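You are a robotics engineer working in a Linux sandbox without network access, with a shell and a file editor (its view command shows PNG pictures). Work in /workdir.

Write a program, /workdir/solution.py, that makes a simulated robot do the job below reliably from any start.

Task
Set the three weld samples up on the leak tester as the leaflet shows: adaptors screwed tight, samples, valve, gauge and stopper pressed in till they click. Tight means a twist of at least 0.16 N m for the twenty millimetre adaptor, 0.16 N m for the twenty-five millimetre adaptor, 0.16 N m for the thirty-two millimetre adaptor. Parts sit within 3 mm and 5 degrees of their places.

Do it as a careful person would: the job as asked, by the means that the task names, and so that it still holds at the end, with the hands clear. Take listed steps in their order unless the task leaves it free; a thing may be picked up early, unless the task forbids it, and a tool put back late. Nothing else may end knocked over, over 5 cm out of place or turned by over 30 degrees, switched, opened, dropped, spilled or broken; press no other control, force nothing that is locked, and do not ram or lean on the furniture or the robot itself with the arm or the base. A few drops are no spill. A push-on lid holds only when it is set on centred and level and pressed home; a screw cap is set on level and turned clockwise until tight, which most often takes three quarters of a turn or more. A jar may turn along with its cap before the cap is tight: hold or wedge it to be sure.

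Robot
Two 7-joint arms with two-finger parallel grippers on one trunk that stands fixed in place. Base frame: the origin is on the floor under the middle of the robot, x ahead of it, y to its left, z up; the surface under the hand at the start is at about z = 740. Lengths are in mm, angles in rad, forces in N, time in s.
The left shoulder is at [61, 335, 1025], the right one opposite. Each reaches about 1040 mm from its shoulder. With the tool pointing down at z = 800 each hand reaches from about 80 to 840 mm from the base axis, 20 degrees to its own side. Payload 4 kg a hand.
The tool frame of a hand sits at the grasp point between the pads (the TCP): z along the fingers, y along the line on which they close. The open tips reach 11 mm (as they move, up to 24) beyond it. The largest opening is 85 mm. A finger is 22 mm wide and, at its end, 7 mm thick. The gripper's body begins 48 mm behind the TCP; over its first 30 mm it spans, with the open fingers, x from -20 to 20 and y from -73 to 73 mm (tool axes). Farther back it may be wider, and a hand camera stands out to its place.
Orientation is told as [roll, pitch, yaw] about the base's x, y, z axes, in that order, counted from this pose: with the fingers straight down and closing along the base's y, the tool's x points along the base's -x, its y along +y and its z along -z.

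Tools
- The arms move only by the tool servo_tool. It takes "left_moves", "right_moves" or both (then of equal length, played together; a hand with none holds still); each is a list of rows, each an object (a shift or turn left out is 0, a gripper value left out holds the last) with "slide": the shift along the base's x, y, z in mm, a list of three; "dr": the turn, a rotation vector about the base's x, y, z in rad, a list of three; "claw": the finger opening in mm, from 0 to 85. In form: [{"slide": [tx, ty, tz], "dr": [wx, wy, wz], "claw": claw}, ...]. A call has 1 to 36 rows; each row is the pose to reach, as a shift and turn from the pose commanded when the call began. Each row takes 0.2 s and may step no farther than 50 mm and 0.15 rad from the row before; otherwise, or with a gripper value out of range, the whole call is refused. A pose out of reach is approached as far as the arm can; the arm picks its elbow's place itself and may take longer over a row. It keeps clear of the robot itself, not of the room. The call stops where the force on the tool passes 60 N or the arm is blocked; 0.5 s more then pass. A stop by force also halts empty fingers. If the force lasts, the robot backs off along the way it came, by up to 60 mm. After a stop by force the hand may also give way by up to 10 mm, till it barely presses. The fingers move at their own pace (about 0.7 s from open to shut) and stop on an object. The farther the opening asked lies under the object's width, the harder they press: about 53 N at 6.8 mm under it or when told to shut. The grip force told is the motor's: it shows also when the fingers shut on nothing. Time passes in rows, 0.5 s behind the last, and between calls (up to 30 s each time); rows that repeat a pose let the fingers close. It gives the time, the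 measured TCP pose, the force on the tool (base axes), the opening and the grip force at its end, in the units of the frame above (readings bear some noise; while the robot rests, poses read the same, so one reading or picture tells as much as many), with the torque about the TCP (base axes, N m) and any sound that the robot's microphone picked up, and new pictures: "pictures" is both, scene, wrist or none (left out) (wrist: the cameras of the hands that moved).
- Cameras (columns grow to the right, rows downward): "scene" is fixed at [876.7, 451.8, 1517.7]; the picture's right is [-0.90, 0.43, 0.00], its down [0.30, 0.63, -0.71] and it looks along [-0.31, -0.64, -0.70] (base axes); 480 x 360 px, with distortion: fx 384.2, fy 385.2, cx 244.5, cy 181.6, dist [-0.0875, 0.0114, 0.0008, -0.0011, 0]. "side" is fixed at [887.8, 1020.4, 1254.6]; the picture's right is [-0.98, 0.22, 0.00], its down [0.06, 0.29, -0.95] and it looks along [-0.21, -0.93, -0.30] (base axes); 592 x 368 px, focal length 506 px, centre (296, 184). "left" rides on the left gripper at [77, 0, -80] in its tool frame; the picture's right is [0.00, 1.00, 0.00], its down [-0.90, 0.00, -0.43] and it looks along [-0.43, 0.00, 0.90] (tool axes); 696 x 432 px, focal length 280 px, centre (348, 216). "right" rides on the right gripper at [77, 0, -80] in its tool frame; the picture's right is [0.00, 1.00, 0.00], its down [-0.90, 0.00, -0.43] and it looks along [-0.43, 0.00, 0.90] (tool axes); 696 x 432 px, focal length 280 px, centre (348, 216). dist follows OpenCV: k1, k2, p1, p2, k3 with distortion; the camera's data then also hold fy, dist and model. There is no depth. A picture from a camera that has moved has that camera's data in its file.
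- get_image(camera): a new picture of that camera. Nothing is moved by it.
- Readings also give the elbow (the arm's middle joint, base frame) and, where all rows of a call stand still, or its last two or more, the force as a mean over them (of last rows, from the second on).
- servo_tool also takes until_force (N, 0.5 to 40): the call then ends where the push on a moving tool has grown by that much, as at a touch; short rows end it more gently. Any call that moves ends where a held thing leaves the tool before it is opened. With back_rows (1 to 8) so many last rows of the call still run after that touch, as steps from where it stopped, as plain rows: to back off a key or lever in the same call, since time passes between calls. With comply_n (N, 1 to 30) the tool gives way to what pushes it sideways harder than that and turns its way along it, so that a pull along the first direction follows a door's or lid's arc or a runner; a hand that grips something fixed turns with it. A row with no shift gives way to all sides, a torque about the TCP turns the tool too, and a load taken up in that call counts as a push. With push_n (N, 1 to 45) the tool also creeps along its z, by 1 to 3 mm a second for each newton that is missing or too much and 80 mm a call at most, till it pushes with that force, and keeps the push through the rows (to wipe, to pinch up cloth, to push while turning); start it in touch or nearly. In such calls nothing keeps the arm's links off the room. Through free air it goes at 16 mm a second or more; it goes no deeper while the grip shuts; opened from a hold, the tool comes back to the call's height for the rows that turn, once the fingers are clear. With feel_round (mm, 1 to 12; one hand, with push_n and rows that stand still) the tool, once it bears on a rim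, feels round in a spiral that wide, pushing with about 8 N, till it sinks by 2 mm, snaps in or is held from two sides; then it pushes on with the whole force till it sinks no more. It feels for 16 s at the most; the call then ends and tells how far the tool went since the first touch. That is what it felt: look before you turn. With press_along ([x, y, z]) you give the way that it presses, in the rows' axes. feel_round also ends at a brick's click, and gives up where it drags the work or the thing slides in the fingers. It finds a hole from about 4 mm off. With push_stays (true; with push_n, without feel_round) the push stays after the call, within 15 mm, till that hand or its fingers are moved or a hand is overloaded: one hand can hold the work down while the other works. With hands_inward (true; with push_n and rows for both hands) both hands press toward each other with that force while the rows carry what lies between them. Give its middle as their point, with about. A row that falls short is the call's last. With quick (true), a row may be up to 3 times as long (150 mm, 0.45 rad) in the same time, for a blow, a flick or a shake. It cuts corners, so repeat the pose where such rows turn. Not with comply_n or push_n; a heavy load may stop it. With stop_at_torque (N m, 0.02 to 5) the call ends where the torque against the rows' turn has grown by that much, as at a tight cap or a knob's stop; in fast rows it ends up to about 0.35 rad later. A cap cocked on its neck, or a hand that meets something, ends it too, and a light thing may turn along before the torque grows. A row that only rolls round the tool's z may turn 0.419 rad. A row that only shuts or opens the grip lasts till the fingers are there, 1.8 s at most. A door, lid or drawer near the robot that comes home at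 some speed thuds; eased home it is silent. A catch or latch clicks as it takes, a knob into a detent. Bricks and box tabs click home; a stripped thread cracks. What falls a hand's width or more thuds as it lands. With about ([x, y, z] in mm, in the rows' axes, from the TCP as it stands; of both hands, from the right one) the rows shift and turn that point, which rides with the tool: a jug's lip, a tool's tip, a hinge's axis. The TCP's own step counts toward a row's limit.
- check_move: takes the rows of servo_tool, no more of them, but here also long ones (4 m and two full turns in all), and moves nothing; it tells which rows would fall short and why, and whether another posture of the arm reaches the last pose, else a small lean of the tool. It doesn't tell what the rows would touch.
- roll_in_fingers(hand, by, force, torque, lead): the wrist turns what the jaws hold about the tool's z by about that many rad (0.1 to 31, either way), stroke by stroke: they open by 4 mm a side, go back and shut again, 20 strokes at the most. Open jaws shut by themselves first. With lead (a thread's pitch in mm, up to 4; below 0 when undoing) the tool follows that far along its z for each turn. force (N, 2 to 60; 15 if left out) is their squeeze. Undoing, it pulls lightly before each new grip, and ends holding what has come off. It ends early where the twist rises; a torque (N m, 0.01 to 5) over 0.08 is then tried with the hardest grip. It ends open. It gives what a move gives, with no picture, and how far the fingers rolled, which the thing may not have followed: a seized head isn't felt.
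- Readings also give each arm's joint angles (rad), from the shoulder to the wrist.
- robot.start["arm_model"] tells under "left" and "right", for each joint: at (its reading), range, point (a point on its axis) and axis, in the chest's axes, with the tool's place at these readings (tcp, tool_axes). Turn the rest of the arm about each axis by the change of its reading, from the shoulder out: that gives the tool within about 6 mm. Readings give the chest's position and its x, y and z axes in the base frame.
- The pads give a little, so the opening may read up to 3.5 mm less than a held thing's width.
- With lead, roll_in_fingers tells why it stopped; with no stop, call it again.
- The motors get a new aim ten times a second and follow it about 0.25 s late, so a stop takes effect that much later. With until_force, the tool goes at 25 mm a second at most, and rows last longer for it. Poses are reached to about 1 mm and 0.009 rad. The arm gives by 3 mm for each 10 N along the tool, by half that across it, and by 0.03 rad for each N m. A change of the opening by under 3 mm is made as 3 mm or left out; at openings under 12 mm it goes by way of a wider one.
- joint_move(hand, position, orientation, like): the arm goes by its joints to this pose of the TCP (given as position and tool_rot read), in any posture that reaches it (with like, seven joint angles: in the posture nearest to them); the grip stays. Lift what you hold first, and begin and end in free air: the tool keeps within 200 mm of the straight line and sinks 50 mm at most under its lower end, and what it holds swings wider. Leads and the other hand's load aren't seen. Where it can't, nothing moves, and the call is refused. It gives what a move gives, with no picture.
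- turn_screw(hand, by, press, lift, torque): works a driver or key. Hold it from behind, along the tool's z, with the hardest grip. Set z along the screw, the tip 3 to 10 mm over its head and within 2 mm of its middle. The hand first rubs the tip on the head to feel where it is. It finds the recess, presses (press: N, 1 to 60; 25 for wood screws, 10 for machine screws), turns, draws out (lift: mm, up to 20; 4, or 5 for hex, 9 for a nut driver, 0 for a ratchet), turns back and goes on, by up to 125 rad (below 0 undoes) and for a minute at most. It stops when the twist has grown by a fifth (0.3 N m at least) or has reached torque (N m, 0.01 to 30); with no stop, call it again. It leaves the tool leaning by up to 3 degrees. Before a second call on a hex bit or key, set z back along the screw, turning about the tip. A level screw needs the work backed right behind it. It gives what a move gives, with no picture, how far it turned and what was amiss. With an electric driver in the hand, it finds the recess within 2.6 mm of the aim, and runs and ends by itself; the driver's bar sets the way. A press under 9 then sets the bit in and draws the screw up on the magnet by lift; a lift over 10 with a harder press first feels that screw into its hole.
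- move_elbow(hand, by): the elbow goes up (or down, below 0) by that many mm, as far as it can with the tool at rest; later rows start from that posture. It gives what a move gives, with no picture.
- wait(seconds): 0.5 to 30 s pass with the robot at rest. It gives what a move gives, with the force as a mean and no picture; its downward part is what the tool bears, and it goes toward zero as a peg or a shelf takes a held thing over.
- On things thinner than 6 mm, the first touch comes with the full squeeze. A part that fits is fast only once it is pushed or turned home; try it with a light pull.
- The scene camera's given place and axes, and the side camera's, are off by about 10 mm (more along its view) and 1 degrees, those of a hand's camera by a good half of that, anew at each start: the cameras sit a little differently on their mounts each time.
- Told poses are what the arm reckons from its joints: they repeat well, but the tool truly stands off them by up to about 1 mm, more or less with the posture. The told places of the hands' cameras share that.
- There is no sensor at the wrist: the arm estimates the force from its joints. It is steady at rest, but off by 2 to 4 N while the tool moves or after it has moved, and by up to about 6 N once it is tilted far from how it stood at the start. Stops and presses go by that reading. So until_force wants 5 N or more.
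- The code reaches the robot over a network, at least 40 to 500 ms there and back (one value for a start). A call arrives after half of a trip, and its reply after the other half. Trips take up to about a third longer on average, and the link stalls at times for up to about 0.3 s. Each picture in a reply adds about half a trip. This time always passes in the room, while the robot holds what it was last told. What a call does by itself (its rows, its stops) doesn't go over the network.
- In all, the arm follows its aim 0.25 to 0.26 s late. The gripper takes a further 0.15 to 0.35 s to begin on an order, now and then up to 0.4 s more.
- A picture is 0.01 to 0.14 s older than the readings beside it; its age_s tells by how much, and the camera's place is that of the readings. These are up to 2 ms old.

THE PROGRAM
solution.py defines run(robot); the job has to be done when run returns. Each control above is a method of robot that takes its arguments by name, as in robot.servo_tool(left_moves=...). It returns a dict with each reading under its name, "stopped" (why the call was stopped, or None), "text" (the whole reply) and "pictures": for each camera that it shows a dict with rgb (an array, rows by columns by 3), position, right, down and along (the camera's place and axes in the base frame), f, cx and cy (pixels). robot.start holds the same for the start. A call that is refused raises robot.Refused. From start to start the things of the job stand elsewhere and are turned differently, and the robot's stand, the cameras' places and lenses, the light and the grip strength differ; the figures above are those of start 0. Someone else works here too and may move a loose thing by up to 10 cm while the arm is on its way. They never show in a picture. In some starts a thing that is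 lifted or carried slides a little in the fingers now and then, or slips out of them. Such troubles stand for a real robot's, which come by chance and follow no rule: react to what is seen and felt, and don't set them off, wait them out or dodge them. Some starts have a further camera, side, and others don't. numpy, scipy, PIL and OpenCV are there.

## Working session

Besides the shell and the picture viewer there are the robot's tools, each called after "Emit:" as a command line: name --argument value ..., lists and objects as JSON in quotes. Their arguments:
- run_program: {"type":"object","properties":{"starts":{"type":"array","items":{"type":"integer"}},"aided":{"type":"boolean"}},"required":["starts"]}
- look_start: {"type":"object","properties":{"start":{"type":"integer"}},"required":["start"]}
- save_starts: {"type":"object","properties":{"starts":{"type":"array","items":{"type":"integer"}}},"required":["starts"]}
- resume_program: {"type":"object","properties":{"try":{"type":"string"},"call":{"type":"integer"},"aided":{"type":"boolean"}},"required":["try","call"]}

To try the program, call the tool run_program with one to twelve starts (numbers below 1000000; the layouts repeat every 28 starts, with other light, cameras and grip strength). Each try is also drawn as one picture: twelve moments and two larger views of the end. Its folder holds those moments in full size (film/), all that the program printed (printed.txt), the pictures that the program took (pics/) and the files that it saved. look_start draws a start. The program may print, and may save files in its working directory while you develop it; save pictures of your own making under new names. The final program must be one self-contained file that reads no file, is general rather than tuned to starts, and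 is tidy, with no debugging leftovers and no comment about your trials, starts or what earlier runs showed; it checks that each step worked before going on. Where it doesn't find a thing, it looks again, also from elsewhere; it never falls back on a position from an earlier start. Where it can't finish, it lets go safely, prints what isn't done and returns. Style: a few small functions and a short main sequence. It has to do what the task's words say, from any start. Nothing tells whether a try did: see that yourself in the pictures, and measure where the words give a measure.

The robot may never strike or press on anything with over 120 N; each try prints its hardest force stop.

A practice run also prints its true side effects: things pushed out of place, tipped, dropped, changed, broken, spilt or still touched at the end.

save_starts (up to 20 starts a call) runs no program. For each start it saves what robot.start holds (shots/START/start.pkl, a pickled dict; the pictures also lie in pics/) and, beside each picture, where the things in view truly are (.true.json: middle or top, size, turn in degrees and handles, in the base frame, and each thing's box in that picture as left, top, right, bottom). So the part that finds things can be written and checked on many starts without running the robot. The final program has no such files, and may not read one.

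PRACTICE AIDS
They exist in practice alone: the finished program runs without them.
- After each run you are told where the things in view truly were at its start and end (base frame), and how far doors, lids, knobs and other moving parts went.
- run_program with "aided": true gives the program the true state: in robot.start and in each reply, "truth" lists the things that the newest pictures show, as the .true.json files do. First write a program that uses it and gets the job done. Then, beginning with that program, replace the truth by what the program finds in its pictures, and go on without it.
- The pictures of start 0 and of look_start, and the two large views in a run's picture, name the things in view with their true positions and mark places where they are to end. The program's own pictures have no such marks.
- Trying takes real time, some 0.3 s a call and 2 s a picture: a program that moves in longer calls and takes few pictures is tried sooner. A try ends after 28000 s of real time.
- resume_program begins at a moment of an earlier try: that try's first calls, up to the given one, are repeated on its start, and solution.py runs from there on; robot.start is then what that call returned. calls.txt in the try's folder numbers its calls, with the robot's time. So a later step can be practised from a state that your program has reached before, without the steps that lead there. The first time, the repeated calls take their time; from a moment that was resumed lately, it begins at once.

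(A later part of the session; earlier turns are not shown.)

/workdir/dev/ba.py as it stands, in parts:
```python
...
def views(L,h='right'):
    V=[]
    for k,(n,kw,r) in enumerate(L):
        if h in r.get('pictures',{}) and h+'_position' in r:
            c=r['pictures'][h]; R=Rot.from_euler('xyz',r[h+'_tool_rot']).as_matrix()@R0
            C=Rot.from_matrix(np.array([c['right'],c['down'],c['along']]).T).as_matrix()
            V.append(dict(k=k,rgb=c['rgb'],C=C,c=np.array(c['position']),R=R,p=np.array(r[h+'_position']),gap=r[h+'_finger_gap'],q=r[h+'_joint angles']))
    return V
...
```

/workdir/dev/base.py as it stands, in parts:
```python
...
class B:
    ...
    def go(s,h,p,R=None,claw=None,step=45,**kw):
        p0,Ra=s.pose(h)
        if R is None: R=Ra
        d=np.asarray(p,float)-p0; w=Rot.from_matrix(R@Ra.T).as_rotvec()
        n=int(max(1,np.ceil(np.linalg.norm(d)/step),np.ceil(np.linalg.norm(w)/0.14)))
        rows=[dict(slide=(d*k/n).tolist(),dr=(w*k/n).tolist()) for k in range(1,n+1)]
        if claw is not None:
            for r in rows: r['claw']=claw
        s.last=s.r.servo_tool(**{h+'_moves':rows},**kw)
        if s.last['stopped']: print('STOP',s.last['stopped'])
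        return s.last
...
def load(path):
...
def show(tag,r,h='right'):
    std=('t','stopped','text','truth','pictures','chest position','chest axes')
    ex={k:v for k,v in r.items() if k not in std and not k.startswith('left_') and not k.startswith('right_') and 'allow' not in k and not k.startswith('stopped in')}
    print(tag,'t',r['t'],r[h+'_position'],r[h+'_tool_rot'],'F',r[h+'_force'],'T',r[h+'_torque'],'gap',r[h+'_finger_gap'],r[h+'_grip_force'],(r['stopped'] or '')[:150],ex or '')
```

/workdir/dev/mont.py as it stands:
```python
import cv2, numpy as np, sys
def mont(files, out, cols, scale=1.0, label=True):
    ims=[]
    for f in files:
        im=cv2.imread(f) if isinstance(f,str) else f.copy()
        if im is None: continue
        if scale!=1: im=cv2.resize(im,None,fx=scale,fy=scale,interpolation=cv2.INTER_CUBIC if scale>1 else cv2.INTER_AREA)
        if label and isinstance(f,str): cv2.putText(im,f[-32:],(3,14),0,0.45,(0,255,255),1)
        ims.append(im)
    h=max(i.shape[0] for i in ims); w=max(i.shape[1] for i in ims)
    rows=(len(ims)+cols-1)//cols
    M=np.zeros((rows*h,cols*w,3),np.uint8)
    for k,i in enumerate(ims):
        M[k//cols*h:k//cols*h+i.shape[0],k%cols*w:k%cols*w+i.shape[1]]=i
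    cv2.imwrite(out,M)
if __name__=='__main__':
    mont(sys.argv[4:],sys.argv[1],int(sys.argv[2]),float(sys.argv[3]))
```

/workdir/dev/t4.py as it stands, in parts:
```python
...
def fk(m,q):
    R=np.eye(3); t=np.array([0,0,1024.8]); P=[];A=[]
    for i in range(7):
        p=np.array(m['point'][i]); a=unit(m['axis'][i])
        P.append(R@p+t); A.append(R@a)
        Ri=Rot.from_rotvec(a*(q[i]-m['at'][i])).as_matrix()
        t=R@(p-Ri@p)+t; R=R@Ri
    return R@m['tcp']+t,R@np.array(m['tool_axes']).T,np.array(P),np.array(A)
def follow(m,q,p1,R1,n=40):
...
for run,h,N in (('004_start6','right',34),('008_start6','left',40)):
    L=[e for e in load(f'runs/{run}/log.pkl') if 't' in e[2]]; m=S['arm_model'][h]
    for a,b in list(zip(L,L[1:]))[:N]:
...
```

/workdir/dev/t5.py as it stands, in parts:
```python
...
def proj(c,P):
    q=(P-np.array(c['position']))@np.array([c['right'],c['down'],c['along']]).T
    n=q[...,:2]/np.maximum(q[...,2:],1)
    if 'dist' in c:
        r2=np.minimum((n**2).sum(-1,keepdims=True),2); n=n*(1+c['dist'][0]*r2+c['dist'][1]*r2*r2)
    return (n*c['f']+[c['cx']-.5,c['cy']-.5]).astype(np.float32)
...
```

```bash
mkdir -p /workdir/src; cd /workdir
cat > src/a_geometry.py <<'E'
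"""Set three weld samples up on the leak tester: adaptors, then samples, then valve, gauge, stopper.

Every thing is a set of boxes and cylinders. These models are fitted to the pictures of the hand
cameras, and the same models tell which grips and arm moves are free. Units: mm, rad, N.
"""
import itertools
from collections import namedtuple

import cv2
import numpy as np
from numpy.linalg import inv, norm
from scipy.optimize import least_squares
from scipy.spatial.transform import Rotation

X, Y, Z = np.eye(3)
PI = np.pi
TABLE_HEIGHT = 740.0
WOOD, GREEN, BLUE, RED, BRASS, BLACK, GREY = range(7)


# ---------------------------------------------------------------- geometry

def frame(at=(0, 0, 0), turn=(0, 0, 0)):
    """A pose from a position and a rotation vector; arrays of them give arrays of poses."""
    at, turn = np.broadcast_arrays(np.asarray(at, float), np.asarray(turn, float))
    pose = np.zeros(at.shape[:-1] + (4, 4))
    matrices = Rotation.from_rotvec(turn.reshape(-1, 3).copy()).as_matrix()
    pose[..., :3, :3] = matrices.reshape(at.shape + (3,))
    pose[..., :3, 3] = at
    pose[..., 3, 3] = 1
    return pose


def shift(axis, by):
    return frame(at=np.multiply.outer(by, axis))


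def spin(axis, by):
    return frame(turn=np.multiply.outer(by, axis))


def place_of(pose):
    return pose[..., :3, 3]


def turn_of(pose):
    vectors = Rotation.from_matrix(pose[..., :3, :3].reshape(-1, 3, 3)).as_rotvec()
    return vectors.reshape(pose.shape[:-2] + (3,))


def carry(pose, points):
    return points @ np.swapaxes(pose[..., :3, :3], -1, -2) + pose[..., None, :3, 3]


def unit(vectors):
    return vectors / np.maximum(norm(vectors, axis=-1, keepdims=True), 1e-9)


def swing(start, end):
    """The rotation vector that takes one direction to another by the shortest way."""
    axis = np.cross(start, end)
    return unit(axis) * np.arctan2(norm(axis, axis=-1), np.sum(start * end, -1))[..., None]


def grid(*ranges):
    return np.array(list(itertools.product(*ranges)), float)


def circle(count):
    return np.arange(count) * 2 * PI / count


Solid = namedtuple("Solid", "pose half round colour bore")


def box(x, y, z, colour=BLACK):
    low, high = np.sort([x, y, z]).T
    return Solid(frame((low + high) / 2), (high - low) / 2, False, colour, 0)


def tube(radius, z, colour=BLACK, bore=0, at=(0, 0)):
    half = np.array([radius, radius, (z[1] - z[0]) / 2])
    return Solid(frame([*at, np.mean(z)]), half, True, colour, bore)


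def rod(start, end, radius, colour=BLACK):
    along = np.subtract(end, start)
    pose = frame(start, swing(Z, along + 1e-6 * X))
    return moved(pose, [tube(radius, (0, norm(along)), colour)])[0]


def moved(pose, solids):
    return [solid._replace(pose=pose @ solid.pose) for solid in solids]


def skin(solids, step):
    """Points on the surface of the solids, at most a step apart."""
    points = []
    for solid in solids:
        ticks = [np.linspace(-h, h, int(np.ceil(2 * h / step)) + 1) for h in solid.half]
        if solid.round:
            angle, z = grid(circle(int(2 * PI * solid.half[0] / step) + 4), ticks[2]).T
            local = np.c_[solid.half[0] * np.cos(angle), solid.half[0] * np.sin(angle), z]
        else:
            local = grid(*ticks)
            local = local[(abs(local) > solid.half - 1e-6).any(1)]
        points.append(carry(solid.pose, local))
    return np.concatenate(points)


def clearance(points, solids, most=40.0):
    """The least distance from each cloud of points to the solids, below zero where it is inside."""
    flat = points.reshape(-1, 3).astype(np.float32).T.copy()
    low, high = flat.min(1) - most, flat.max(1) + most
    least = np.full(flat.shape[1], most, np.float32)
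    for solid in solids:
        axes, middle = solid.pose[:3, :3].astype(np.float32), place_of(solid.pose)
        extent = abs(axes) @ solid.half
        if (middle - extent > high).any() or (middle + extent < low).any():
            continue
        x, y, z = abs(axes.T @ flat - (middle @ axes).astype(np.float32)[:, None])
        a, b, c = solid.half.tolist()
        side = np.sqrt(x * x + y * y) - a if solid.round else np.maximum(x - a, y - b)
        np.minimum(least, np.maximum(side, z - c), out=least)
    return least.reshape(points.shape[:-1]).min(-1)


def cast(eye, points, solids):
    """What each ray from the eye through a point meets first: (share of the way, index or -1)."""
    nearest, which = np.full(len(points), np.inf), np.full(len(points), -1)
    for index, solid in enumerate(solids):
        start = (eye - place_of(solid.pose)) @ solid.pose[:3, :3]
        way = ((points - eye) @ solid.pose[:3, :3] + 1e-9).T
        ends = np.array([-solid.half - start, solid.half - start])[..., None] / way
        enter, leave = ends.min(0).max(0), ends.max(0).min(0)
        if solid.round:
            square = way[0] ** 2 + way[1] ** 2
            middle = -(start[:2] @ way[:2]) / square
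            chord = middle ** 2 - (start[:2] @ start[:2] - solid.half[0] ** 2) / square
            chord = np.sqrt(np.maximum(chord, 0))
            enter, leave = np.maximum(enter, middle - chord), np.minimum(leave, middle + chord)
        hit = (enter < leave) & (enter > 0) & (enter < nearest)
        nearest[hit], which[hit] = enter[hit], index
    return nearest, which


E
cat > src/b_models.py <<'E'
# ---------------------------------------------------------------- the things of the job

def finger_reach(gap):
    """How far the finger tips stand beyond the tool's point at this opening."""
    return np.sqrt(57.15 ** 2 - (gap / 2 - 5.3) ** 2) - 32.6


def hand_solids(gap):
    """The gripper in its tool frame; the two pads come first."""
    tip, half = finger_reach(gap), gap / 2
    finger = [box((-11, 11), (half, half + 6.5), (tip - 37.5, tip)),
              box((-8, 8), (half + 6.5, half + 12.5), (tip - 45, tip - 6.5)),
              box((-14, 14), (half + 2, half + 31), (tip - 58, tip - 44)),
              box((-19, 19), (0, half + 31), (-88, tip - 54))]
    return [solid for part in finger for solid in [part] + moved(spin(Z, PI), [part])] + [
        box((-20, 20), (-42, 42), (-100, -48)), box((-55, 40), (-30, 30), (-125, -85)),
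        tube(38, (-200, -100)), box((62, 98), (-16, 16), (-140, -82)),
        box((35, 72), (-46, 46), (-168, -138))]


NIPPLES = {20: (90, 6.6), 25: (0, 8.35), 32: (-90, 10.5)}  # bore: place along the tester, radius
TESTER = [box((-28, 28), (-125, 125), (0, 32), GREY)] + [
    tube(radius, (32, 43), BRASS, at=(0, along)) for along, radius in NIPPLES.values()]
TABLE = box((-235, 315), (-380, 380), (-30, 0), WOOD)
BENCH = [box((-22, 22), (-150, 150), (0, 7)), box((28, 78), (-7, 7), (0, 23), BLUE),
         box((-125, 75), (217, 273), (0, 17), WOOD), box((-125, 75), (-273, -217), (0, 17), WOOD),
         box((330, 500), (-2000, 2000), (-740, 2000), GREY), TABLE]


E
cat > src/d_arm.py <<'E'
# ---------------------------------------------------------------- the arms

def glide(start, end, steps, long_way=0):
    """Poses on a straight line: the tool's axis swings the shortest way, and it rolls about it."""
    tilt = swing(start[..., :3, 2], end[..., :3, 2])
    rest = inv(frame(turn=tilt) @ start) @ end
    roll = np.arctan2(rest[..., 1, 0], rest[..., 0, 0])
    roll = roll - long_way * np.copysign(2 * PI, roll)
    share = np.linspace(0, 1, steps + 1)[1:]
    poses = spin(tilt, share) @ start @ spin(Z, np.multiply.outer(share, roll))
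    poses[..., :3, 3] = place_of(start) + np.multiply.outer(share, place_of(end) - place_of(start))
    return poses


def rows_between(start, end, long_way=0, step=45.0):
    """The glide between two poses, cut as finely as the servo's rows have to be."""
    first = glide(start, end, 100, long_way)[0]
    steps = 100 * max(norm(place_of(first) - place_of(start)) / step,
                      norm(turn_of(first @ inv(start))) / 0.135)
    return glide(start, end, int(steps) + 1, long_way)


class Arm:
    """One arm: its readings, its kinematics and its moves."""

    def __init__(self, link, side):
        self.link, self.side = link, side
        self.model = link.robot.start["arm_model"][side]
        self.chest = frame(link.reading["chest position"])
        self.chest[:3, :3] = np.transpose(link.reading["chest axes"])
        self.shoulder = carry(self.chest, np.array(self.model["point"]))[1]
        self.mount = None

    def read(self, name):
        return np.array(self.link.reading[f"{self.side}_{name}"], float)

    @property
    def pose(self):
        turn = Rotation.from_euler("xyz", self.read("tool_rot")).as_rotvec()
        return frame(self.read("position"), turn) @ spin(Y, PI)

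    @property
    def gap(self):
        return float(np.clip(self.read("finger_gap"), 0, 85))

    def forward(self, angles):
        """Tool poses, joint points and joint axes for an array of joint angles."""
        points, axes = np.array(self.model["point"]), unit(np.array(self.model["axis"]))
        turns = frame(points, (angles - self.model["at"])[..., None] * axes) @ frame(-points)
        chain = list(itertools.accumulate(turns.swapaxes(0, 1), np.matmul, initial=self.chest))
        tool = frame(self.model["tcp"])
        tool[:3, :3] = np.transpose(self.model["tool_axes"])
        links = np.stack(chain[1:], 1)
        axes = (links[..., :3, :3] @ axes[..., None])[..., 0]
        return chain[-1] @ tool, carry(links, points[:, None])[..., 0, :], axes

    def follow(self, angles, paths):
        """Predict the joints as the servo leads the tool along paths (steps x paths x pose).

        Gives the last angles, the least room left to a joint's stop, and all joint points."""
        angles = np.broadcast_to(angles, (paths.shape[1], 7))
        low, high = np.array(self.model["range"]).T
        room, trace = np.ones(len(angles)), []
        for goal in list(paths) + [paths[-1]]:
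            tool, points, axes = self.forward(angles)
            jacobian = np.concatenate([np.cross(axes, place_of(tool)[:, None] - points) / 1000, axes], 2)
            error = np.c_[(place_of(goal) - place_of(tool)) / 1000, turn_of(goal @ inv(tool))]
            normal = jacobian.swapaxes(1, 2) @ jacobian + 2e-5 * np.eye(6)
            change = (jacobian @ np.linalg.solve(normal, error[..., None]))[..., 0]
            angles = angles + np.clip(change, -1, 1)
            margins = np.minimum(angles - low, high - angles) - [.1, .1, .1, .2, .1, .04, .1]
            room = np.minimum(room, np.minimum(margins.min(1), 2 - 2.5 * abs(change).max(1)))
            trace.append(points)
        return angles, np.where(abs(change).max(1) < 0.06, room, -1), np.array(trace)

    def reach(self, angles, starts, goals):
        """For each goal: the cost of gliding there (infinite out of reach) and the last angles."""
        ways = []
        for long_way in (0, 1):
            last, room, trace = self.follow(angles, glide(starts, goals, 20, long_way))
            elbow = trace[-1, :, 3, 2] - self.shoulder[2]
            cost = (0.05 * abs(last - angles).sum(1) + 1.5 * np.maximum(0.4 - room, 0)
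                    + np.maximum(150 - elbow, 0) / 150)
            ways.append((np.where(room > 0, cost, np.inf), last))
        longer = ways[1][0] < ways[0][0]
        return np.minimum(ways[0][0], ways[1][0]), np.where(longer[:, None], ways[1][1], ways[0][1])

    def solids(self):
        points = self.forward(self.read("joint angles")[None])[1][0]
        links = [rod(points[a], points[b], 55) for a, b in ((1, 3), (3, 5), (5, 6))]
        return links + moved(self.pose, hand_solids(self.gap))

    def rows(self, path, claw=None):
        start = self.pose
        rows = [{"slide": (place_of(pose) - place_of(start)).tolist(),
                 "dr": turn_of(pose @ inv(start)).tolist()} for pose in path]
        return [row if claw is None else {**row, "claw": float(np.clip(claw, 0, 85))} for row in rows]

    def servo(self, rows, **options):
        return self.link.call("servo_tool", **{f"{self.side}_moves": rows}, **options)

    def move(self, goal, claw=None, step=45.0, **options):
        return self.servo(self.rows(rows_between(self.pose, goal, step=step), claw), **options)

    def route(self, goal, obstacles, body):
        """The lowest free way to the goal for the body (points in the tool frame), or None."""
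        start, best = self.pose, None
        margin = min(20, clearance(carry(np.array([start, goal]), body), obstacles).min() - 2)
        for height in TABLE_HEIGHT + np.array([0, 110, 150, 200, 260, 330]):
            up, over = (shift(Z, max(height - pose[2, 3], 0)) @ pose for pose in (start, goal))
            for long_way in (0, 1):
                across = rows_between(up, over, long_way)
                path = np.concatenate([rows_between(start, up), across, rows_between(over, goal)])
                _, room, trace = self.follow(self.read("joint angles"), path[:, None])
                limbs = np.linspace(trace[:, 0, [3, 5]], trace[:, 0, [5, 6]], 6)
                if room[0] < min(self.room() - 0.02, 0) or clearance(limbs, obstacles, 70).min() < 65:
                    continue
                fine = glide(up, over, 3 * len(across), long_way)
                if clearance(carry(fine, body), obstacles).min() >= 20:
                    best = path
                    if clearance(carry(path, body), obstacles).min() >= margin:
                        return path
        return None

    def room(self):
        return self.follow(self.read("joint angles"), self.pose[None, None])[1][0]

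    def run(self, path, claw=None):
        """Play a path; tells whether the tool got to its end."""
        for piece in np.array_split(path, (len(path) + 19) // 20):
            rows = self.rows(piece, claw)
            if self.servo(rows)["stopped"] or norm(place_of(self.pose) - place_of(piece[-1])) > 8:
                return False
        return True


class Link:
    """The robot, with its newest readings."""

    def __init__(self, robot):
        self.robot, self.reading = robot, robot.start

    def call(self, name, **arguments):
        reply = getattr(self.robot, name)(**arguments)
        self.reading = reply if "t" in reply else self.reading
        return reply


E
cat > dev/t6.py <<'E'
import sys,time,pickle; sys.path.insert(0,'dev')
src=''.join(open(f'src/{f}.py').read() for f in ('a_geometry','b_models')); exec(src)
from mont import mont
def project(c,P):
    q=(P-np.array(c['position']))@np.array([c['right'],c['down'],c['along']]).T
    n=q[...,:2]/np.maximum(q[...,2:],1)
    if 'dist' in c:
        r2=np.minimum((n**2).sum(-1,keepdims=True),2); n=n*(1+c['dist'][0]*r2+c['dist'][1]*r2*r2)
    return (n*c['f']+[c['cx']-.5,c['cy']-.5]).astype(np.float32)
def find(cams):
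    step=5; n=200
    cells=np.stack(np.meshgrid(np.arange(-n,n)*step,np.arange(-n,n)*step,[772.],indexing='ij'),-1)[:,:,0]
    best=[]
    imgs=[cv2.GaussianBlur(np.log(c['rgb'][...,2].astype(np.float32)+30),(0,0),0.7) for c in cams]
    for yaw in np.radians(np.arange(-90,90,5)):
        P=carry(frame([550,100,0],yaw*Z),cells[60:-60,60:-60]); tot=0
        for c,im in zip(cams,imgs):
            uv=project(c,P); f=cv2.remap(im,uv[...,0],uv[...,1],cv2.INTER_LINEAR,borderMode=cv2.BORDER_REPLICATE)
            inner=cv2.blur(f,(16,8)); band=cv2.blur(f,(16,5))
            at=lambda m,u,v: np.roll(m,(-u,-v),(0,1))
            d=[at(inner,0,v)-at(band,u,v) for u in (-11,11) for v in (-16,0,16)]
            d+=[at(inner,0,16*s)-at(cv2.blur(f,(5,8)),0,31*s) for s in (-1,1)]
            d=np.sort(d,0); sc=np.clip((d[0]+d[1]+d[2])/3,0,0.7)
            tot=tot+cv2.dilate(sc,np.ones((7,7)))+0.2*sc
        i=np.unravel_index(tot.argmax(),tot.shape); best.append((tot[i],P[i][0],P[i][1],np.degrees(yaw)))
    b=max(best); sec=max([x for x in best if np.hypot(x[1]-b[1],x[2]-b[2])>100]+[(0,)])
    return b,sec
B0=pickle.load(open('dev/bench0.pkl','rb'))
for i in range(28):
    S=pickle.load(open(f'shots/{i}/start.pkl','rb')); t=time.time()
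    b,sec=find([S['pictures'][k] for k in ('left','right','scene')]); print(i,np.round(b,2),B0[i],'%.2f'%sec[0],'%.1fs'%(time.time()-t))
E
python3 dev/t6.py 2>&1 | sed 's/np.int64//g'
```

```text
0 [   1.87  620.71 -182.84  -45.  ] ((631), (-176), (-42)) 0.67 0.9s
1 [   2.07  634.85 -105.06  -45.  ] ((652), (-281), (-42)) 0.75 0.9s
2 [2.0700e+00 6.1394e+02 1.9000e-01 5.0000e+00] ((619), (-11), (0)) 0.80 0.9s
3 [  1.65 638.39  54.04 -45.  ] ((634), (40), (-42)) 0.83 0.9s
4 [  2.39 615.   -10.     0.  ] ((619), (-29), (0)) 0.52 0.9s
5 [  1.74 638.39  46.97 -45.  ] ((643), (43), (-42)) 0.44 0.9s
6 [  2.4  519.18 -22.78  -5.  ] ((520), (-23), (0)) 0.87 0.9s
7 [  2.07 670.21  -6.07 -45.  ] ((679), (-5), (-42)) 0.43 0.9s
8 [  2.07 648.99  50.5  -45.  ] ((637), (40), (-42)) 0.59 0.9s
9 [  1.96 425.   425.     0.  ] ((427), (418), (0)) 0.76 0.9s
10 [  2.23 475.    45.     0.  ] ((469), (28), (0)) 0.47 0.9s
11 [  2.09 634.85  36.36 -45.  ] ((634), (31), (-42)) 0.87 0.9s
12 [  2.03 666.67 -59.1  -45.  ] ((664), (-59), (-42)) 0.84 0.9s
13 [  2.12 516.11  80.59 -10.  ] ((517), (73), (0)) 0.89 0.9s
14 [  2.02 415.   385.     0.  ] ((418), (376), (0)) 0.49 0.9s
15 [  2.18 515.51  -7.4   -5.  ] ((517), (-17), (0)) 0.51 0.9s
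16 [  2.17 505.29 334.79  -5.  ] ((511), (322), (0)) 0.80 0.9s
17 [  1.8 415.  535.    0. ] ((421), (526), (0)) 0.54 0.9s
18 [  2.23 666.67  18.68 -45.  ] ((664), (7), (-42)) 0.84 0.9s
19 [  2.17 560.   435.     0.  ] ((568), (430), (0)) 0.91 0.9s
20 [  2.11 520.   -25.     0.  ] ((520), (-20), (0)) 0.48 0.9s
21 [  1.94 410.   435.     0.  ] ((412), (427), (0)) 0.92 0.9s
22 [   1.52  620.71 -175.77  -45.  ] ((634), (-164), (-42)) 0.82 0.9s
23 [  1.93 624.25  39.9  -45.  ] ((634), (37), (-42)) 0.36 0.9s
24 [  2.1 470.  385.    0. ] ((472), (379), (0)) 0.59 0.9s
25 [  2.22 673.74  75.25 -45.  ] ((670), (76), (-48)) 0.63 0.9s
26 [  1.97 634.85  57.57 -45.  ] ((637), (43), (-48)) 0.73 0.9s
27 [  2.31 475.   375.     0.  ] ((472), (370), (0)) 0.58 0.9s
```

```bash
cd /workdir
cat > src/c_vision.py <<'E'
# ---------------------------------------------------------------- seeing

CAMERA = frame([77, 0, -79.3]) @ spin(Y, -0.4455) @ spin(Z, PI / 2)  # in the tool frame


class View:
    """One picture; that of a hand's camera also knows the arm and how the hand stood."""

    def __init__(self, picture, arm=None):
        self.rgb, self.arm = np.asarray(picture["rgb"]), arm
        axes = np.transpose([picture["right"], picture["down"], picture["along"]])
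        self.told = frame(picture["position"], Rotation.from_matrix(axes).as_rotvec())
        self.focal, self.middle = picture["f"], np.array([picture["cx"], picture["cy"]]) - 0.5
        self.bend = picture.get("dist", [0, 0])[:2]
        self.hand = moved(arm.pose, hand_solids(arm.gap)[:8]) if arm else []

    @property
    def pose(self):
        return self.told @ self.arm.mount if self.arm else self.told

    def project(self, points):
        pose = self.pose
        local = (points - place_of(pose)) @ pose[:3, :3]
        flat = local[..., :2] / np.maximum(local[..., 2:], 1)
        if any(self.bend):
            square = np.minimum(np.sum(flat ** 2, -1, keepdims=True), 2)
            flat = flat * (1 + self.bend[0] * square + self.bend[1] * square ** 2)
        return (flat * self.focal + self.middle).astype(np.float32)

    def rays(self, pixels):
        return unit(np.c_[(pixels - self.middle) / self.focal, np.ones(len(pixels))]) @ self.pose[:3, :3].T

    def features(self):
        """Distinct spots of the picture above the fingers, with their descriptors."""
        mask = np.full(self.rgb.shape[:2], 255, np.uint8)
        cv2.fillPoly(mask, [np.array([[0, 432], [0, 370], [190, 255], [506, 255], [696, 370], [696, 432]])], 0)
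        grey = cv2.cvtColor(self.rgb, cv2.COLOR_RGB2GRAY)
        spots, descriptors = cv2.SIFT_create(1200, contrastThreshold=0.015).detectAndCompute(grey, mask)
        return np.array([spot.pt for spot in spots]) - 0.25, descriptors


def sample(image, pixels):
    flat = pixels.reshape(-1, pixels.shape[-2], 2)
    values = cv2.remap(image, flat, None, cv2.INTER_LINEAR)
    return values.reshape(pixels.shape[:-1] + image.shape[2:])


def calibrate(arm, views):
    """Find how the camera sits on its mount: rays to one spot from two views have to meet."""
    def misses(a, b, in_a, in_b):
        base, rays = unit(place_of(b.pose) - place_of(a.pose)), b.rays(in_b)
        normals = np.cross(base, a.rays(in_a))
        scale = np.hypot(norm(normals, axis=1), norm(np.cross(base, rays), axis=1))
        return a.focal * np.sum(normals * rays, 1) / scale

    def all_misses(mount):
        arm.mount = frame(mount[:3], mount[3:] / 300)
        return np.concatenate([misses(*pair) for pair in pairs] + [mount / 20])

    pairs, seen = [], [(view, *view.features()) for view in views]
    for (a, in_a, marks_a), (b, in_b, marks_b) in itertools.combinations(seen, 2):
        if min(len(in_a), len(in_b)) > 10 and norm(place_of(a.told) - place_of(b.told)) > 25:
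            matches = [(first.queryIdx, first.trainIdx) for first, second
                       in cv2.BFMatcher().knnMatch(marks_a, marks_b, k=2) if first.distance < 0.7 * second.distance]
            index = np.array(matches, int).reshape(-1, 2).T
            index = index[:, abs(misses(a, b, in_a[index[0]], in_b[index[1]])) < 15]
            pairs.append((a, b, in_a[index[0]], in_b[index[1]]))
    mount = np.zeros(6)
    for tolerance in (3, 0.5):
        mount = least_squares(all_misses, mount, loss="cauchy", f_scale=tolerance).x
    return np.sum(abs(all_misses(mount)) < 0.5)


def guess_bench(views):
    """Roughly where the tester is: a pale bar of its size with the brown top all round it."""
    def mean(image, size, ahead, left):
        return np.roll(cv2.blur(image, size), (-ahead, -left), (0, 1))

    cells = grid(range(-700, 700, 5), range(-700, 700, 5), [32]).reshape(280, 280, 3)
    found = []
    for heading in np.radians(range(-90, 90, 5)):
        points, score = carry(frame([550, 100, TABLE_HEIGHT], heading * Z), cells), 0
        for view in views:
            pale = np.log(view.rgb[..., 2].astype(np.float32) + 30)
            flat = cv2.remap(pale, view.project(points), None, cv2.INTER_LINEAR, borderMode=cv2.BORDER_REPLICATE)
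            steps = [mean(flat, (16, 8), 0, v) - mean(flat, (16, 5), u, v) for u in (-11, 11) for v in (-16, 0, 16)]
            steps += [mean(flat, (16, 8), 0, 16 * end) - mean(flat, (5, 8), 0, 31 * end) for end in (-1, 1)]
            contrast = np.clip(np.sort(steps, 0)[:3].mean(0), 0, 0.7)
            score = score + cv2.dilate(contrast, np.ones((7, 7))) + 0.2 * contrast
        found.append((score.max(), frame(points.reshape(-1, 3)[score.argmax()] - 32 * Z, heading * Z)))
    return max(found, key=lambda entry: entry[0])[1]


E
python3 - <<'E'
import re
s=open('/workdir/src/d_arm.py').read()
s=s.replace("self.mount = None","self.mount = np.eye(4)")
old=s[s.index("    def route("):s.index("    def room(")]
new='''    def route(self, goal, obstacles, body):
        """The lowest free way to the goal for the body (points in the tool frame), or None."""
        start, angles = self.pose, self.read("joint angles")
        tightest = min(self.follow(angles, start[None, None])[1][0] - 0.02, 0)
        for height in TABLE_HEIGHT + np.array([0, 110, 150, 200, 260, 330]):
            up, over = (shift(Z, max(height - pose[2, 3], 0)) @ pose for pose in (start, goal))
            for long_way in (0, 1):
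                across = rows_between(up, over, long_way)
                if clearance(carry(glide(up, over, 3 * len(across), long_way), body), obstacles).min() < 20:
                    continue
                path = np.concatenate([rows_between(start, up), across, rows_between(over, goal)])
                _, room, trace = self.follow(angles, path[:, None])
                limbs = np.linspace(trace[:, 0, [3, 5]], trace[:, 0, [5, 6]], 6)
                if room[0] > tightest and clearance(limbs, obstacles, 70).min() > 65:
                    return path
        return None

'''
s=s.replace(old,new)
old=s[s.index("    def room("):s.index("    def run(")]
s=s.replace(old,"")
open('/workdir/src/d_arm.py','w').write(s)
E
cat > src/e_job.py <<'E'
class Cell:
    def __init__(self, robot):
        self.link = Link(robot)
        self.arms = [Arm(self.link, side) for side in ("left", "right")]
        self.bench = guess_bench([View(robot.start["pictures"][name]) for name in ("scene", "left", "right")])
        self.views = []

    def obstacles(self, arm):
        other = self.arms[arm is self.arms[0]]
        unknown = [box((90, 330), (-280, 280), (0, 275)), box((-235, 315), (-380, 380), (0, 100))]
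        return moved(self.bench, BENCH + TESTER + unknown) + other.solids() + ROBOT

    def travel(self, arm, goals, costs):
        body, obstacles = skin(hand_solids(85), 20), self.obstacles(arm)
        costs = np.where(clearance(carry(goals, body), obstacles) > 22, costs, np.inf)
        order = np.argsort(costs)[:min(150, np.isfinite(costs).sum())]
        if len(order):
            costs = costs[order] + arm.reach(arm.read("joint angles"), arm.pose, goals[order])[0]
            for index in order[np.argsort(costs)[:min(12, np.isfinite(costs).sum())]]:
                path = arm.route(goals[index], obstacles, body)
                if path is not None:
                    ok = arm.run(path, 85)
                    print(arm.side, len(path), ok, arm.link.reading["t"], arm.read("position"), arm.read("joint angles"), arm.read("elbow"))
                    return ok
        print("no way", arm.side)
        return False

    def park(self, arm):
        spot = np.array([270, 1.3 * arm.shoulder[1], 1090])
        self.travel(arm, frame(spot, np.outer(circle(12), Z)) @ spin(Y, PI), np.zeros(12))

    def photo(self, arm):
        reply = arm.servo([{}], pictures="wrist")
        self.views.append(View(reply["pictures"][arm.side], arm))

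    def look(self, arm, target, distance, earlier):
        tilt, side, roll = grid([0.05, 0.3, 0.55, 0.8], circle(10), circle(8)).T
        cameras = frame(target) @ spin(Z, side) @ spin(Y, PI - tilt) @ spin(Z, roll) @ shift(Z, -distance)
        goals = cameras @ inv(CAMERA)
        costs = np.where(goals[:, 2, 2] < -0.5, 0.5 * tilt, np.inf)
        for view in earlier:
            costs += 0.6 * np.exp(-(norm(turn_of(cameras @ inv(view.told)), axis=1) / 0.8) ** 2)
            costs += 0.6 * np.exp(-(norm(place_of(cameras) - place_of(view.told), axis=1) / 120) ** 2)
        if self.travel(arm, goals, costs):
            self.photo(arm)


ROBOT = [box((-130, 130), (-450, 450), (690, 760)), tube(70, (0, 1700))]


def run(robot):
    cell = Cell(robot)
    print(cell.bench.round(2))
    for arm in sorted(cell.arms, key=lambda arm: norm(arm.shoulder - place_of(cell.bench))):
        if norm((arm.shoulder - place_of(cell.bench))[:2]) > 800:
            continue
        cell.park(cell.arms[arm is cell.arms[0]])
        first = len(cell.views)
        for target in carry(cell.bench, np.array([[-80, -220, 0], [80, -220, 0], [50, 0, 0], [80, 220, 0], [-80, 220, 0], [-100, 0, 0]])):
            cell.look(arm, target, 420, cell.views[first:])
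        print(calibrate(arm, cell.views[first:]), place_of(arm.mount), np.degrees(turn_of(arm.mount)))
E
cat > dev/hooks.py <<'E'


import pickle as _pk, time as _tm
class _Log:
    def __init__(s,robot):
        s._r=robot; s.start=robot.start; s.Refused=robot.Refused; s._f=open('log.pkl','wb')
        s._put('start',{},robot.start)
    def _put(s,name,kw,r):
        r=dict(r)
        if 'pictures' in r:
            r['pictures']={k:{**{a:b for a,b in c.items() if a!='rgb'},'png':cv2.imencode('.png',np.asarray(c['rgb'])[...,::-1])[1]} for k,c in r['pictures'].items()}
        _pk.dump((name,kw,r),s._f); s._f.flush()
    def __getattr__(s,name):
        f=getattr(s._r,name)
        def call(**kw):
            r=f(**kw); s._put(name,kw,r); return r
        return call
_run=run
def run(robot):
    np.set_printoptions(precision=2,suppress=True,linewidth=170)
    t=_tm.time(); c=_tm.process_time()
    try: _run(_Log(robot))
    finally: print('real %.0f cpu %.0f'%(_tm.time()-t,_tm.process_time()-c), _tm.strftime('%H:%M:%S'))
E
cat > dev/build.sh <<'E'
cd /workdir
cat src/[a-z]_*.py > dev/prog.py
if [ "$1" = clean ]; then cp dev/prog.py solution.py; else cat dev/prog.py $1 dev/hooks.py > solution.py; fi
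python3 -c "import ast;ast.parse(open('solution.py').read())" && wc -l dev/prog.py
E
sh dev/build.sh
```

```text
471 dev/prog.py
```

Emit:
run_program --starts '[0,7,9]' --aided true

```text
start 0: the program ran to its end; ended at 68 s after 29 calls; force stops 0; side effects: none; picture: runs/010_start0/film.png
truly, at the start (base frame, mm): twenty millimetre adaptor middle [499.0, -189.0, 756.0], turned 4.0 degrees; twenty millimetre weld sample middle [825.0, -77.0, 753.0], turned 29.0 degrees; bleed valve middle [578.0, -139.0, 755.0], turned 14.0 degrees; twenty-five millimetre adaptor middle [419.0, -172.0, 756.0], turned -26.0 degrees; twenty-five millimetre weld sample middle [644.0, 93.0, 756.0], turned 147.0 degrees; pressure gauge middle [632.0, -293.0, 755.0], turned -4.0 degrees; thirty-two millimetre adaptor middle [958.0, -117.0, 756.0], turned 11.0 degrees; thirty-two millimetre weld sample middle [582.0, -9.0, 760.0], turned 63.0 degrees; blanking stopper middle [359.0, -357.0, 760.0], turned -55.0 degrees; leaflet middle [784.0, -343.0, 873.0], turned -135.0 degrees
truly, at the end (base frame, mm): twenty millimetre adaptor middle [499.0, -189.0, 756.0], turned 4.0 degrees; twenty millimetre weld sample middle [825.0, -77.0, 753.0], turned 29.0 degrees; bleed valve middle [578.0, -139.0, 755.0], turned 14.0 degrees; twenty-five millimetre adaptor middle [419.0, -172.0, 756.0], turned -26.0 degrees; twenty-five millimetre weld sample middle [644.0, 93.0, 756.0], turned 147.0 degrees; pressure gauge middle [632.0, -293.0, 755.0], turned -4.0 degrees; thirty-two millimetre adaptor middle [958.0, -117.0, 756.0], turned 11.0 degrees; thirty-two millimetre weld sample middle [582.0, -9.0, 760.0], turned 63.0 degrees; blanking stopper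 middle [359.0, -357.0, 760.0], turned -55.0 degrees
[[   0.71    0.71    0.    624.25]
 [  -0.71    0.71    0.   -179.31]
 [   0.      0.      1.    740.  ]
 [   0.      0.      0.      1.  ]]
left 14 True 4.5 [ 269.5  435.8 1090. ] [-0.48 -0.18 -0.    1.88 -0.    1.45  2.04] [ -10.1  299.8 1438.9]
right 10 True 7.2 [ 420.2 -315.9 1054.9] [-0.95  0.63 -1.24  1.49  0.15  1.55  1.94] [ 193.  -533.3 1368.9]
right 12 True 11.0 [ 517.8 -429.4 1055.2] [-1.08  0.49 -0.91  1.48 -0.05  1.22  1.2 ] [ 144.9 -505.  1398. ]
right 14 True 15.2 [ 643.2 -202.9 1055.7] [ 0.46  0.53  0.14  1.18  0.27  1.22 -1.04] [ 255.  -239.  1386.9]
right 11 True 18.8 [ 671.8  -44.7 1007.9] [ 0.92  0.88  0.5   0.9   0.31  1.28 -2.39] [ 261.9  -74.2 1291. ]
right 16 True 23.4 [558.1 122.1 995.7] [ 1.24  0.77  0.27  1.29  0.85  1.   -1.26] [ 162.1  -53.9 1325. ]
right 25 True 30.4 [ 419.7 -109.1 1027.4] [ 0.12  0.29 -0.61  1.65  0.25  1.19  2.35] [ 174.9 -323.  1428.8]
327 [ 0.27 -3.91  8.52] [ 0.17 -0.28 -0.51]
right 14 True 35.2 [ 269.7 -433.  1089.2] [-0.48 -0.18 -0.02  1.88  0.    1.45  2.04] [ -10.2 -299.9 1439. ]
left 18 True 39.6 [ 423.5 -232.3 1053.9] [ 0.58  0.81 -0.61  0.82  0.03  1.33  1.08] [ 317.1  168.9 1316.1]
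left 16 True 44.2 [ 520.5 -291.2 1040.9] [ 0.95  0.81 -0.01  0.79  0.05  1.02 -0.72] [ 241.8   86.9 1316. ]
left 13 True 48.2 [ 591.1  -86.5 1021.4] [ 0.91  0.67  0.36  1.08 -0.1   1.07 -1.82] [ 226.   126.2 1354. ]
left 12 True 52.0 [ 710.   -80.  1030.9] [ 0.89  0.78  0.3   1.02  0.36  0.81 -0.91] [ 253.2  103.  1322. ]
left 22 True 58.5 [560.3 151.  985.2] [ 0.69  0.39  0.59  1.7  -0.51  0.84 -2.4 ] [ 191.2  231.1 1412.1]
left 32 True 67.0 [ 473.1  -19.9 1033.7] [ 0.05  0.29 -0.55  1.85 -0.46  0.5   1.28] [ 176.9  330.9 1429. ]
344 [-2.32 -4.03 -0.83] [0.14 0.63 0.22]
real 39 cpu 4 12:43:49

start 7: the program ran to its end; ended at 77 s after 28 calls; force stops 0; side effects: none; picture: runs/010_start7/film.png
truly, at the start (base frame, mm): twenty millimetre adaptor middle [425.0, -231.0, 756.0], turned 73.0 degrees; twenty millimetre weld sample middle [970.0, 79.0, 754.0], turned 52.0 degrees; bleed valve middle [575.0, -167.0, 755.0], turned 174.0 degrees; twenty-five millimetre adaptor middle [637.0, 152.0, 756.0], turned -156.0 degrees; twenty-five millimetre weld sample middle [569.0, 22.0, 756.0], turned -149.0 degrees; pressure gauge middle [539.0, 115.0, 755.0], turned 12.0 degrees; thirty-two millimetre adaptor middle [507.0, -5.0, 756.0], turned -4.0 degrees; thirty-two millimetre weld sample middle [691.0, 263.0, 759.0], turned 102.0 degrees; blanking stopper middle [417.0, -17.0, 760.0], turned -140.0 degrees; leaflet middle [795.0, -169.0, 873.0], turned -132.0 degrees
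truly, at the end (base frame, mm): twenty millimetre adaptor middle [425.0, -231.0, 756.0], turned 73.0 degrees; twenty millimetre weld sample middle [970.0, 79.0, 754.0], turned 52.0 degrees; bleed valve middle [575.0, -167.0, 755.0], turned 174.0 degrees; twenty-five millimetre adaptor middle [637.0, 152.0, 756.0], turned -156.0 degrees; twenty-five millimetre weld sample middle [569.0, 22.0, 756.0], turned -149.0 degrees; pressure gauge middle [539.0, 115.0, 755.0], turned 12.0 degrees; thirty-two millimetre adaptor middle [507.0, -5.0, 756.0], turned -4.0 degrees; thirty-two millimetre weld sample middle [691.0, 263.0, 759.0], turned 102.0 degrees; blanking stopper middle [417.0, -17.0, 760.0], turned -140.0 degrees; leaflet middle [795.0, -169.0, 873.0], turned -132.0 degrees
[[  0.71   0.71   0.   670.21]
 [ -0.71   0.71   0.    -6.07]
 [  0.     0.     1.   740.  ]
 [  0.     0.     0.     1.  ]]
left 14 True 4.8 [ 269.4  436.4 1089.9] [-0.72 -0.18 -0.18  1.87 -0.04  1.45  2.11] [  -3.1  283.1 1438. ]
right 10 True 7.8 [ 465.9 -142.7 1055. ] [-0.47  0.69 -1.18  1.36  0.18  1.44  1.59] [ 289.  -457.1 1354.1]
right 13 True 12.6 [ 562.1 -243.2 1056.4] [-0.59  0.4  -0.82  1.55  0.02  0.99  0.62] [ 189.  -424.  1414.2]
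right 12 True 17.5 [ 678.7  -40.2 1056. ] [ 0.61  0.77  0.06  0.76  0.3   1.38 -1.07] [ 303.  -167.  1327.1]
right 15 True 22.8 [678.6 197.2 958.6] [ 0.98  1.01  0.07  0.87  0.88  0.91 -0.26] [ 262.9  -37.1 1248.1]
right 19 True 28.9 [ 615.9  137.4 1008.1] [ 1.08  0.81  0.34  1.01  0.4   0.99 -2.12] [ 208.1  -63.  1313.9]
right 34 True 39.1 [ 465.    64.1 1026.9] [ 0.44  0.7  -0.79  1.1   0.57  1.47  2.01] [ 305.1 -223.  1350. ]
116 [ 5.79 -1.87 -2.85] [-0.49 -0.36 -0.38]
right 14 True 44.7 [ 269.6 -434.1 1089.9] [-0.63 -0.19 -0.13  1.88 -0.02  1.44  2.07] [  -8.1 -287.2 1437.9]
left 14 True 48.6 [ 469.1  -58.7 1053.8] [ 0.14  0.66 -0.72  1.17 -0.04  1.29  1.34] [ 312.2  299.9 1361. ]
left 13 True 53.6 [ 555.1 -207.  1057.1] [ 0.82  0.8  -0.11  0.71  0.18  1.26 -0.28] [ 267.9  113.1 1320.1]
left 10 True 57.9 [ 667.8  -36.8 1055.2] [ 0.75  0.81  0.18  0.69  0.21  1.35 -0.99] [ 288.1  125.  1313. ]
left 13 True 62.8 [ 751.8  157.3 1021.4] [ 0.49  0.82  0.41  0.79 -0.09  1.25 -2.05] [ 337.2  190.  1309.2]
left 14 True 67.9 [614.5 349.4 977.4] [-0.13  0.63  0.36  1.38 -0.79  1.33 -2.47] [ 306.9  367.8 1363. ]
left 21 True 75.4 [ 565.5   45.  1054.8] [ 0.83  0.64  0.19  1.02  0.33  1.47 -1.67] [ 234.   145.8 1361. ]
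280 [ 2.38  1.54 -1.92] [ 0.21 -0.03 -0.11]
real 43 cpu 4 12:43:52

start 9: the program ran to its end; ended at 34 s after 14 calls; force stops 0; side effects: none; picture: runs/010_start9/film.png
truly, at the start (base frame, mm): twenty millimetre adaptor middle [272.0, 526.0, 756.0], turned 14.0 degrees; twenty millimetre weld sample middle [469.0, 402.0, 782.0], turned 93.0 degrees; bleed valve middle [240.0, 263.0, 755.0], turned 18.0 degrees; twenty-five millimetre adaptor middle [480.0, 272.0, 756.0], turned 174.0 degrees; twenty-five millimetre weld sample middle [277.0, 445.0, 756.0], turned 148.0 degrees; pressure gauge middle [323.0, 247.0, 755.0], turned 64.0 degrees; thirty-two millimetre adaptor middle [403.0, 758.0, 756.0], turned 166.0 degrees; thirty-two millimetre weld sample middle [275.0, 746.0, 759.0], turned -62.0 degrees; blanking stopper middle [242.0, 320.0, 760.0], turned -84.0 degrees; leaflet middle [620.0, 431.0, 873.0], turned -90.0 degrees
truly, at the end (base frame, mm): twenty millimetre adaptor middle [272.0, 526.0, 756.0], turned 14.0 degrees; twenty millimetre weld sample middle [469.0, 402.0, 782.0], turned 93.0 degrees; bleed valve middle [240.0, 263.0, 755.0], turned 18.0 degrees; twenty-five millimetre adaptor middle [480.0, 272.0, 756.0], turned 174.0 degrees; twenty-five millimetre weld sample middle [277.0, 445.0, 756.0], turned 148.0 degrees; pressure gauge middle [323.0, 247.0, 755.0], turned 64.0 degrees; thirty-two millimetre adaptor middle [403.0, 758.0, 756.0], turned 166.0 degrees; thirty-two millimetre weld sample middle [275.0, 746.0, 759.0], turned -62.0 degrees; blanking stopper middle [242.0, 320.0, 760.0], turned -84.0 degrees; leaflet middle [620.0, 431.0, 873.0], turned -90.0 degrees
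[[  1.   0.   0. 425.]
 [  0.   1.   0. 425.]
 [  0.   0.   1. 740.]
 [  0.   0.   0.   1.]]
right 14 True 4.7 [ 269.3 -434.  1089.5] [ 0.38 -0.27  0.62  1.9   0.15  1.47  2.3 ] [ -38.1 -376.1 1432. ]
left 16 True 8.6 [ 352.1  178.9 1056.2] [ 0.7   0.23 -0.08  1.65  0.33  1.54 -2.24] [ 136.   272.  1435.1]
left 12 True 12.6 [ 483.   190.8 1055.9] [ 0.39  0.12 -0.13  1.78  0.36  0.96 -0.83] [ 108.2  316.1 1442.9]
left 14 True 17.4 [ 481.9  451.4 1055.6] [-0.93  0.5  -0.65  1.35 -0.1   1.49  1.75] [ 174.   494.1 1395. ]
left 32 True 26.1 [ 456.9  679.8 1052. ] [-0.44  0.58  0.39  1.08 -0.07  1.54 -1.73] [ 266.9  434.  1376. ]
left 13 True 30.2 [ 202.   669.7 1022.2] [-0.91  0.4   0.7   1.59 -0.46  1.58 -2.15] [ 157.   466.1 1411. ]
left 8 True 33.4 [ 283.2  486.3 1048.3] [-0.29  0.16  0.46  1.74 -0.1   1.57 -2.48] [ 123.9  355.  1440. ]
211 [ 1.92 -7.86 -1.87] [ 0.15 -0.57 -0.11]
real 19 cpu 2 12:43:29
```

```bash
cd /workdir; ls runs/010_start7/pics | head -30; python3 dev/mont.py dev/m.png 3 0.8 $(ls runs/010_start7/pics/*.png | grep -v 000_)
```

```text
000_left.json
000_left.png
000_right.json
000_right.png
000_scene.json
000_scene.png
000_side.json
000_side.png
004_right.json
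004_right.png
006_right.json
006_right.png
009_right.json
009_right.png
012_right.json
012_right.png
015_right.json
015_right.png
019_right.json
019_right.png
024_left.json
024_left.png
026_left.json
026_left.png
029_left.json
029_left.png
032_left.json
032_left.png
035_left.json
035_left.png
```

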